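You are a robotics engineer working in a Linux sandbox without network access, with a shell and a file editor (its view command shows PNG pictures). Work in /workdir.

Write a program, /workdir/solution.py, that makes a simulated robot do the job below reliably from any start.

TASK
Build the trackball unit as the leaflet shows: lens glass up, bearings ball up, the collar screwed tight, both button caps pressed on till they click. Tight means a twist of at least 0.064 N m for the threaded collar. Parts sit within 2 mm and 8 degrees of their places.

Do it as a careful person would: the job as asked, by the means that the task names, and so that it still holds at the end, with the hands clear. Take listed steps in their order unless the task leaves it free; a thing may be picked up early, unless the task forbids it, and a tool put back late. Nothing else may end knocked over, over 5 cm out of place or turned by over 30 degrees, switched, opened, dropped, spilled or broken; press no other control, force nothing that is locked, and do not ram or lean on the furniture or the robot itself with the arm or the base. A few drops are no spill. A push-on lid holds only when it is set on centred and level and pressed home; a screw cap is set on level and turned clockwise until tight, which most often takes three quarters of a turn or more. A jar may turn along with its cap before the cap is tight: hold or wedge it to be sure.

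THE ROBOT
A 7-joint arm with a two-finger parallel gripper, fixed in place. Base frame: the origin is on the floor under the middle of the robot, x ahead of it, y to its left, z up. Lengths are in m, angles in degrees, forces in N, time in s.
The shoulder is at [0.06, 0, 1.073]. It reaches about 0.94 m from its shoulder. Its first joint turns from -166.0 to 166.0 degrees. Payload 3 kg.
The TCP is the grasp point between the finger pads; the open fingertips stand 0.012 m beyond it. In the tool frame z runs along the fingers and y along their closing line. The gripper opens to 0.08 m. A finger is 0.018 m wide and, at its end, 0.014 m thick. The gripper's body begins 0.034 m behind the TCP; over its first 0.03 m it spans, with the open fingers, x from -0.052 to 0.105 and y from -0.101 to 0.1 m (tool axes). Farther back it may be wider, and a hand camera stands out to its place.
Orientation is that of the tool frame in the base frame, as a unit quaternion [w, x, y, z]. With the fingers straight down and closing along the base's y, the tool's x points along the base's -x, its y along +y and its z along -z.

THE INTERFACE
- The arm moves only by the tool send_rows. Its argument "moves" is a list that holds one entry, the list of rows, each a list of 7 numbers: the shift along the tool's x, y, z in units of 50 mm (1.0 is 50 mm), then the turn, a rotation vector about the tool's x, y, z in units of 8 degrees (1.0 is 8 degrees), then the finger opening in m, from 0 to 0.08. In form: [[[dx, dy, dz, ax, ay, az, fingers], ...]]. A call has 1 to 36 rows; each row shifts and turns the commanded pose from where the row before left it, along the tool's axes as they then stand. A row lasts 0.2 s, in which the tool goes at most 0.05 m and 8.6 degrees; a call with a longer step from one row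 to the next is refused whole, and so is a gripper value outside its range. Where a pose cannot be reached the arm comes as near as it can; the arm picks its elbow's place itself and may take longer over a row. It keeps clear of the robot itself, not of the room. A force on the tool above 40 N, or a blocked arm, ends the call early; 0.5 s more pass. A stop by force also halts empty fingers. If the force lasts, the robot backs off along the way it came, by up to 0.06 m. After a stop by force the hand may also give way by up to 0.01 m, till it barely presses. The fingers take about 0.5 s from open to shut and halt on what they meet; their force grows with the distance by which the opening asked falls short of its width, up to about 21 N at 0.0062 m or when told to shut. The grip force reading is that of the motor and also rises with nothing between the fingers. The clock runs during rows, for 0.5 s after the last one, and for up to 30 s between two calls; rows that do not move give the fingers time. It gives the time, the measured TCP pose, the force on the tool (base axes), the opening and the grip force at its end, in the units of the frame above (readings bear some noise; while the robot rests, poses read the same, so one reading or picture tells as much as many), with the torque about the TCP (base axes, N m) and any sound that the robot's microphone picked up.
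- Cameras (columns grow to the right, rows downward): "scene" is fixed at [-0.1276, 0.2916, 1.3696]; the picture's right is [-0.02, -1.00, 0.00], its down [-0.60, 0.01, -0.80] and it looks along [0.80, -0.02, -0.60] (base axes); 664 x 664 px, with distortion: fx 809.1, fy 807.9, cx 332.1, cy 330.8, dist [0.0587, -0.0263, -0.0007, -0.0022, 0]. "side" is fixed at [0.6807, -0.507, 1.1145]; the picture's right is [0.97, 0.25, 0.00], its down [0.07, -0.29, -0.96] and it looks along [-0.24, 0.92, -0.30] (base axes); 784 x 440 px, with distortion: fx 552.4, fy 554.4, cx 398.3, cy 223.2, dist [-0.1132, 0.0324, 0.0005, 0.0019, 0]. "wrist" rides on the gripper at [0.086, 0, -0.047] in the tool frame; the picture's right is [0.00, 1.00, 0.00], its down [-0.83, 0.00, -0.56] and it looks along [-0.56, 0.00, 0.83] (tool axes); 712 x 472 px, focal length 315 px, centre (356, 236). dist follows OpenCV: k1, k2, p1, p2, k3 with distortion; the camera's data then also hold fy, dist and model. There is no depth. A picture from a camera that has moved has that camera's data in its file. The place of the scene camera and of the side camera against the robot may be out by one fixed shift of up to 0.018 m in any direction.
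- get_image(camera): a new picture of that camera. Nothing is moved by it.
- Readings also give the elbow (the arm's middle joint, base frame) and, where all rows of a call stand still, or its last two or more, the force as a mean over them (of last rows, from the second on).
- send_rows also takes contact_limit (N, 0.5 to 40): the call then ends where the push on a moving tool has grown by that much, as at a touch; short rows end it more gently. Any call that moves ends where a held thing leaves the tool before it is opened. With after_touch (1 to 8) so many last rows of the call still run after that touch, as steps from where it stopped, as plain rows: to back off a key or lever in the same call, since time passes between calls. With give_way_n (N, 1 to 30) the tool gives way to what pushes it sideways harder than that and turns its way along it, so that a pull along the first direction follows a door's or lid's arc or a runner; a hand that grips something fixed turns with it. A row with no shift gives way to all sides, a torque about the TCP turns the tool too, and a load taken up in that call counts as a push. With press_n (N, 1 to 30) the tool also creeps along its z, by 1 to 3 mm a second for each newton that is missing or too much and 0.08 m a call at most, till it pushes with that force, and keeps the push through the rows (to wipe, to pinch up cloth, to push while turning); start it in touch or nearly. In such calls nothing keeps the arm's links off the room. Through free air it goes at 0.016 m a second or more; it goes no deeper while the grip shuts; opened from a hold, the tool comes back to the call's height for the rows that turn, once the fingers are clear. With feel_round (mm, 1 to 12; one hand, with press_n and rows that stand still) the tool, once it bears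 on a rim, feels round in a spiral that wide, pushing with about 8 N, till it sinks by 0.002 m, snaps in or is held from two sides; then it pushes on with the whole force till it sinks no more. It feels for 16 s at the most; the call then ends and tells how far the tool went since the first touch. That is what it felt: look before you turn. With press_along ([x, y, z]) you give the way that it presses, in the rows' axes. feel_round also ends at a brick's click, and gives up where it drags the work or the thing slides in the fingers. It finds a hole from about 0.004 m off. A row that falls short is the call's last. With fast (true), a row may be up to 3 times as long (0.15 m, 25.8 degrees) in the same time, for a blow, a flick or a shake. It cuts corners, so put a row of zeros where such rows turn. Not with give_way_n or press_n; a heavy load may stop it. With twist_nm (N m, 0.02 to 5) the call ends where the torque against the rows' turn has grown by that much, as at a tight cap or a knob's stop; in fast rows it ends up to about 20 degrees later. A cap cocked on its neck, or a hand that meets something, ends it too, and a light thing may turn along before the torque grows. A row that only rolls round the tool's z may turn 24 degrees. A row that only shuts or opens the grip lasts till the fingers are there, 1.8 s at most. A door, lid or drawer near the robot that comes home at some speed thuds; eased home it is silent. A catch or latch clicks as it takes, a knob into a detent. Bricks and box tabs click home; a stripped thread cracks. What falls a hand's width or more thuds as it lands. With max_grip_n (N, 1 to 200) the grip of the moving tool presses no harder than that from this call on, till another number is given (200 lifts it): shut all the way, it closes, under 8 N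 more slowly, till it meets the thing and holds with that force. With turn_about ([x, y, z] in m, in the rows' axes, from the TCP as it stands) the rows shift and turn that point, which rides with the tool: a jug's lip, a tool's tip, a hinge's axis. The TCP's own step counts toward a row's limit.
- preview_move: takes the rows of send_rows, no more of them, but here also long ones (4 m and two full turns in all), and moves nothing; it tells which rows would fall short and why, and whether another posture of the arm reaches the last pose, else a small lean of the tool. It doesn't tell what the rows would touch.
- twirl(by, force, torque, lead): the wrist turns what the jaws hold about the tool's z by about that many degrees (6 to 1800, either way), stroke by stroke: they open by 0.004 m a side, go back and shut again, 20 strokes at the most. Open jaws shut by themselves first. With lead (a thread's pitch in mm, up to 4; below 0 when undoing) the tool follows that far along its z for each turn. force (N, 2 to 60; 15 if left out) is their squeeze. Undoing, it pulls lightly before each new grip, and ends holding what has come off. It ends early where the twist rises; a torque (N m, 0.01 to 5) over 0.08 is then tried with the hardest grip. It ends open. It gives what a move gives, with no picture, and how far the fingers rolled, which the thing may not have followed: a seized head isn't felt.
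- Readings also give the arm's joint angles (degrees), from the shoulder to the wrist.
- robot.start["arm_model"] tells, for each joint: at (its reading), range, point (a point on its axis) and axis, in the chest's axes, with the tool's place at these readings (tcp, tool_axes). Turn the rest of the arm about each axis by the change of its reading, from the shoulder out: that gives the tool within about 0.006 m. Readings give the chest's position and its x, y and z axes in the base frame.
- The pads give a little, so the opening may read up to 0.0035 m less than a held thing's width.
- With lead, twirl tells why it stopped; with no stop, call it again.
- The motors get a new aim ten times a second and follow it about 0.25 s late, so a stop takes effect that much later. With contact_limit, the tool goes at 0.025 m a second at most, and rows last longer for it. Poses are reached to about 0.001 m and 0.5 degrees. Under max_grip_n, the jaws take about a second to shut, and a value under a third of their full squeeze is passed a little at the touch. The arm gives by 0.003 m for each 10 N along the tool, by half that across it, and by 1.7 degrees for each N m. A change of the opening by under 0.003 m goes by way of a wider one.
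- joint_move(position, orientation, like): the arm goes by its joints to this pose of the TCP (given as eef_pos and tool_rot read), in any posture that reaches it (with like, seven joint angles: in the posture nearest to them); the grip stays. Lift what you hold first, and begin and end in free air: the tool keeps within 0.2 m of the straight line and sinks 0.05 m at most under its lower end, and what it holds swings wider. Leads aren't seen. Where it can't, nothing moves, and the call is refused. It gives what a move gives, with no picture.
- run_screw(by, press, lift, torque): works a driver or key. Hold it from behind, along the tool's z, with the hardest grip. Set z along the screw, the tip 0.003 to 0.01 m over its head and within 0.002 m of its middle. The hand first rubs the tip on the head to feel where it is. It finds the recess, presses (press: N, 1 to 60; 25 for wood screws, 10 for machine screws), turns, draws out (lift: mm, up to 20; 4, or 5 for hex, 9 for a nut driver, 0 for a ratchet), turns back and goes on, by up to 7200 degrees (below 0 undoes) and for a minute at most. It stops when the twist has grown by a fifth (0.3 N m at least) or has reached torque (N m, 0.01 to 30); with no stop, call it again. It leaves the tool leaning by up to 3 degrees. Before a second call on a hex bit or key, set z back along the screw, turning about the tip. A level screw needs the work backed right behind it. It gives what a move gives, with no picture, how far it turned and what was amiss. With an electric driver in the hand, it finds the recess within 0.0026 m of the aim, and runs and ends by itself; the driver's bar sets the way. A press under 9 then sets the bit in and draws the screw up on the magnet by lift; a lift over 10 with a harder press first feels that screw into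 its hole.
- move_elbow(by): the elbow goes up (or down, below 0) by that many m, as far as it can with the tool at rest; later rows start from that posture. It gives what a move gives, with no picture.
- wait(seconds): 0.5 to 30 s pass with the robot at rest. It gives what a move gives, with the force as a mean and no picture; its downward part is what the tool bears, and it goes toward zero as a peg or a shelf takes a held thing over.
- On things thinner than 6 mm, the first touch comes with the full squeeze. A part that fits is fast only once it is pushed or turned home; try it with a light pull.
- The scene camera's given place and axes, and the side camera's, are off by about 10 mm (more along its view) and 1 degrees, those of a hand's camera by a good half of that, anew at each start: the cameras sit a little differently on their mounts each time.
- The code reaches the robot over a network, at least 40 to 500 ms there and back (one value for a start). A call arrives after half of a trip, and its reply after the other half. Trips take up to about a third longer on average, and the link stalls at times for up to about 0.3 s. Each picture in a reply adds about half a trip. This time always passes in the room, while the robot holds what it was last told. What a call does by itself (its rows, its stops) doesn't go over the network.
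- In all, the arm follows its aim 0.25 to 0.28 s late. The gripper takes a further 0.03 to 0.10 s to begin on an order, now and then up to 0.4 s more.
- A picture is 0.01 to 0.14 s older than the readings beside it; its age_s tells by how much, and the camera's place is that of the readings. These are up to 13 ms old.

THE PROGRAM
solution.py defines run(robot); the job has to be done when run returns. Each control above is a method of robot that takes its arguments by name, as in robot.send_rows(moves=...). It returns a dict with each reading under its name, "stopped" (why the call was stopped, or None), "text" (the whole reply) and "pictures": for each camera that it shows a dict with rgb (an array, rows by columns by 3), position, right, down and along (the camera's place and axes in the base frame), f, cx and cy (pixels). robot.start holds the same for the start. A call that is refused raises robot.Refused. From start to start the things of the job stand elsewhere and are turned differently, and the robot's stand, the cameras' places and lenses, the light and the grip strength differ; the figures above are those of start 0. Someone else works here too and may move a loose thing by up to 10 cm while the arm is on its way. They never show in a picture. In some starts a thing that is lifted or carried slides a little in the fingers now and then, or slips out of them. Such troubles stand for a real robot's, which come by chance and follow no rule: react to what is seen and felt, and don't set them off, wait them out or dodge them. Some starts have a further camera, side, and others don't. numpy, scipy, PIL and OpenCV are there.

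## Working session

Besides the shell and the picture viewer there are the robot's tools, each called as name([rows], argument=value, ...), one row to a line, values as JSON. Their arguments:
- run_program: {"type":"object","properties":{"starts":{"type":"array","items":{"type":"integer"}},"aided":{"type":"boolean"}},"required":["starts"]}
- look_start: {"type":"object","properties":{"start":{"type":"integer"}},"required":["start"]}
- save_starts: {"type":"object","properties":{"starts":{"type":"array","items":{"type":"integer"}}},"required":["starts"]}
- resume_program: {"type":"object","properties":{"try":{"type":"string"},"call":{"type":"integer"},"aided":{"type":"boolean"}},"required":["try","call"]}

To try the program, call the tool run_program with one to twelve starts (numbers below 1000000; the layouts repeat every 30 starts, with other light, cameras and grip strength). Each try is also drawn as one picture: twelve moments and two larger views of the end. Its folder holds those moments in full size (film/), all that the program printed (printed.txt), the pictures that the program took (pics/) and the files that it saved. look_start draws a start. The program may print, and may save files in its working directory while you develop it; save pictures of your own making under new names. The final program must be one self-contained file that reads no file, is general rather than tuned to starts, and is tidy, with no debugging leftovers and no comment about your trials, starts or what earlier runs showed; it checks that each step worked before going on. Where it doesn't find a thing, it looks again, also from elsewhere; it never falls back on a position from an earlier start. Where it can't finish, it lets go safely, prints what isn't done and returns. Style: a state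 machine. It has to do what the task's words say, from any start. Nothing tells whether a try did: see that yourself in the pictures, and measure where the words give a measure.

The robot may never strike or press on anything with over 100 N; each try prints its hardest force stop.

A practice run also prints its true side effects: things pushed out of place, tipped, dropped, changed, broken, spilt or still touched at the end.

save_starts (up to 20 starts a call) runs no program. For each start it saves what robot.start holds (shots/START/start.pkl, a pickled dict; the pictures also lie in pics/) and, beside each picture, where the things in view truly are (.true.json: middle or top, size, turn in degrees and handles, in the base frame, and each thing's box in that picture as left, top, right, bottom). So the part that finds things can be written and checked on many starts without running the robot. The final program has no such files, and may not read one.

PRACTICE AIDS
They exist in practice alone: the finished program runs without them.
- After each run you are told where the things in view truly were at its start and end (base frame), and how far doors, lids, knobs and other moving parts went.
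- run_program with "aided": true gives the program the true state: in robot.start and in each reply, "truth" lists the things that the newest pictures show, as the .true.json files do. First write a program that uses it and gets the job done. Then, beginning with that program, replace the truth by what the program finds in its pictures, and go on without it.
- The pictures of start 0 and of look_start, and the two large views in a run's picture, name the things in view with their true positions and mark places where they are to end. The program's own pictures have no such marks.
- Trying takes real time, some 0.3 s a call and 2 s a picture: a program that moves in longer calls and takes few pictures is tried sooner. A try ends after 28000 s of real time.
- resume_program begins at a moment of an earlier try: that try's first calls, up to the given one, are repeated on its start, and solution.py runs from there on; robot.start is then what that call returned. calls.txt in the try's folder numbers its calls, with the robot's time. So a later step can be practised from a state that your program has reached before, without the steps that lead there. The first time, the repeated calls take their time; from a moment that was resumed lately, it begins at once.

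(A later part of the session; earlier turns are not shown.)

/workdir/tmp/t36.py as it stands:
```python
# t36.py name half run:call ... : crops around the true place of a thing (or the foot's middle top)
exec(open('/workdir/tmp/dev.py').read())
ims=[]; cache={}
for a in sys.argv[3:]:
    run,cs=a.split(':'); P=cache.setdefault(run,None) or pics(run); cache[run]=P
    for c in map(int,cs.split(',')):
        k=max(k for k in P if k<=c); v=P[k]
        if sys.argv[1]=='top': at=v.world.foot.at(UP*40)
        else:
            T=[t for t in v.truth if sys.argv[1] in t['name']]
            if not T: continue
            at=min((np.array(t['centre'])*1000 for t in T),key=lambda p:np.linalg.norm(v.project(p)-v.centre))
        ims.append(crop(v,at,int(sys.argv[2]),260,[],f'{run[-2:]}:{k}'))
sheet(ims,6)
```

View /workdir/tmp/a.png

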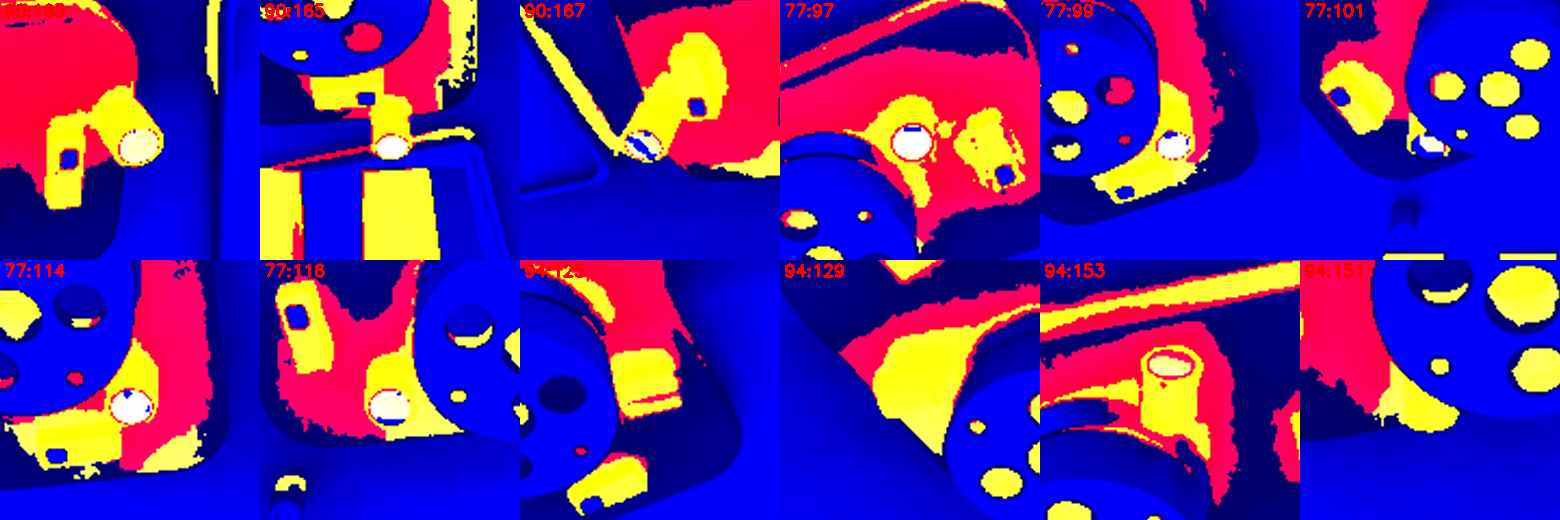

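```bash
cd /workdir; python3 tmp/t36.py cap 45 032_start93:354,356,358,360,362,380 032_start96:466,468,470,474,476 032_start93:325,327 032_start96:454,456 032_start95:347,349 | tail -3; cp tmp/a.png tmp/b.png; python3 tmp/t36.py top 45 032_start98:207,211,215,219,221,223 032_start97:217,219,221,227,229,246; grep "bearing[34]" runs/032_start98/dev.log | grep -v "refit\|>>" | cut -c1-140 | sed -n 1,32p; grep "bearing5" runs/032_start97/dev.log | grep -v "refit\|>>" | cut -c1-140 | tail -14
```

```text
170 find_part:bearing3 target [(np.float64(0.9488712834016689), np.float64(0.0))]
177 pick:bearing3  take [-2.3, 0.0, 18.39] [-0.11, -0.01] 6.26 s 0.90 w 9.00
178 insert:bearing3 TROUBLE DROP at row 20
186 examine_foot:bearing3 foot [0.15, -0.31, 0.0] -0.08 0.90
186 examine_foot:bearing3 seen [0.01, -0.04, -1.58] 0.18 -0.01 0.15
191 find_part:bearing3 target [(np.float64(0.9519550305040868), np.float64(0.0))]
198 pick:bearing3  take [-1.84, 0.01, 16.38] [0.07, -0.09] -104.62 s 0.88 w 8.80
201 insert:bearing3  load 0.62 False [-0.07, 0.0, -0.03] 179.82
201 insert:bearing3  check_load [-1.91, 0.01, 16.36] [0.16, -0.09] -104.63 s 0.62 w 8.80
205 insert:bearing3    down [0.22, 0.28, 0.38] [-0.02, -0.33, 0.07]
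206 insert:bearing3    down [0.2, 0.18, 0.38] [0.1, -0.1, -0.11]
207 insert:bearing3    down [0.07, -0.01, 2.28] [-0.34, 0.17, 0.05]
208 insert:bearing3 peck True [-0.04, 0.01, 4.28] [-0.36, 0.11, -0.58]
211 release:bearing3 foot [0.22, 0.25, 0.0] 0.06 0.90
211 release:bearing3 seen [0.42, -0.02, 0.06] 0.65 0.00 0.77
215 find_part:bearing4 target [(np.float64(0.8784764984156659), np.float64(0.0))]
215 pick:bearing4 TROUBLE the bearing cannot be gripped where it is
222 examine_foot:bearing4 foot [-0.2, -0.18, 0.0] -0.01 0.84
226 find_part:bearing4 target [(np.float64(0.8689422295621142), np.float64(0.0))]
226 pick:bearing4 TROUBLE the bearing cannot be gripped where it is
233 examine_foot:bearing4 foot [-0.13, -0.01, 0.0] -0.06 0.90
238 find_part:bearing4 target [(np.float64(0.7888128842724267), np.float64(0.0))]
238 pick:bearing4 TROUBLE the bearing cannot be gripped where it is
245 examine_foot:bearing4 foot [0.13, 0.04, 0.0] 0.04 0.85
249 find_part:bearing4 target [(np.float64(0.8188416816043389), np.float64(0.0))]
249 pick:bearing4 TROUBLE the bearing cannot be gripped where it is
256 examine_foot:bearing4 foot [-0.15, -0.27, 0.0] -0.05 0.79
260 find_part:bearing4 target [(np.float64(0.875027678049849), np.float64(0.0))]
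260 pick:bearing4 TROUBLE the bearing cannot be gripped where it is
267 examine_foot:bearing4 foot [-0.05, 0.25, 0.0] 0.02 0.86
272 find_part:bearing4 target [(np.float64(0.8566616098128705), np.float64(0.0))]
272 pick:bearing4 TROUBLE the bearing cannot be gripped where it is
199 pick:bearing5  load 0.65 False [-0.03, -0.0, 0.1] 112.12
199 pick:bearing5  check_load [-5.26, 0.1, 13.27] [53.08, -0.68] -0.22 s 0.65 w 8.60
207 find_part:bearing5 target [(np.float64(0.8607677078512742), np.float64(0.0))]
214 pick:bearing5  take [-2.5, -0.02, 17.18] [-0.04, 0.11] -144.17 s 0.89 w 8.60
215 insert:bearing5 TROUBLE DROP at row 30
223 examine_foot:bearing5 foot [0.0, 0.03, 0.0] -0.05 0.83
223 examine_foot:bearing5 seen [0.42, -0.2, 0.54] 0.51 0.01 0.34
231 find_part:bearing5 target []
237 pick:bearing5  take [-5.64, 0.2, 17.74] [25.85, -1.42] 11.84 s 0.61 w 8.50
239 pick:bearing5  load 0.75 True [1.4, 0.0, 1.18] 162.50
242 pick:bearing5  load again 0.55 True [-0.93, -0.0, -1.96] 145.09
242 pick:bearing5  check_load [-6.57, 0.2, 15.77] [32.77, -1.4] 12.88 s 0.55 w 8.50
252 examine_foot:bearing5 foot [-0.08, -0.0, 0.0] 0.03 0.86
252 examine_foot:bearing5 seen [0.0, 0.02, 1.3] 0.08 0.01 0.12
```

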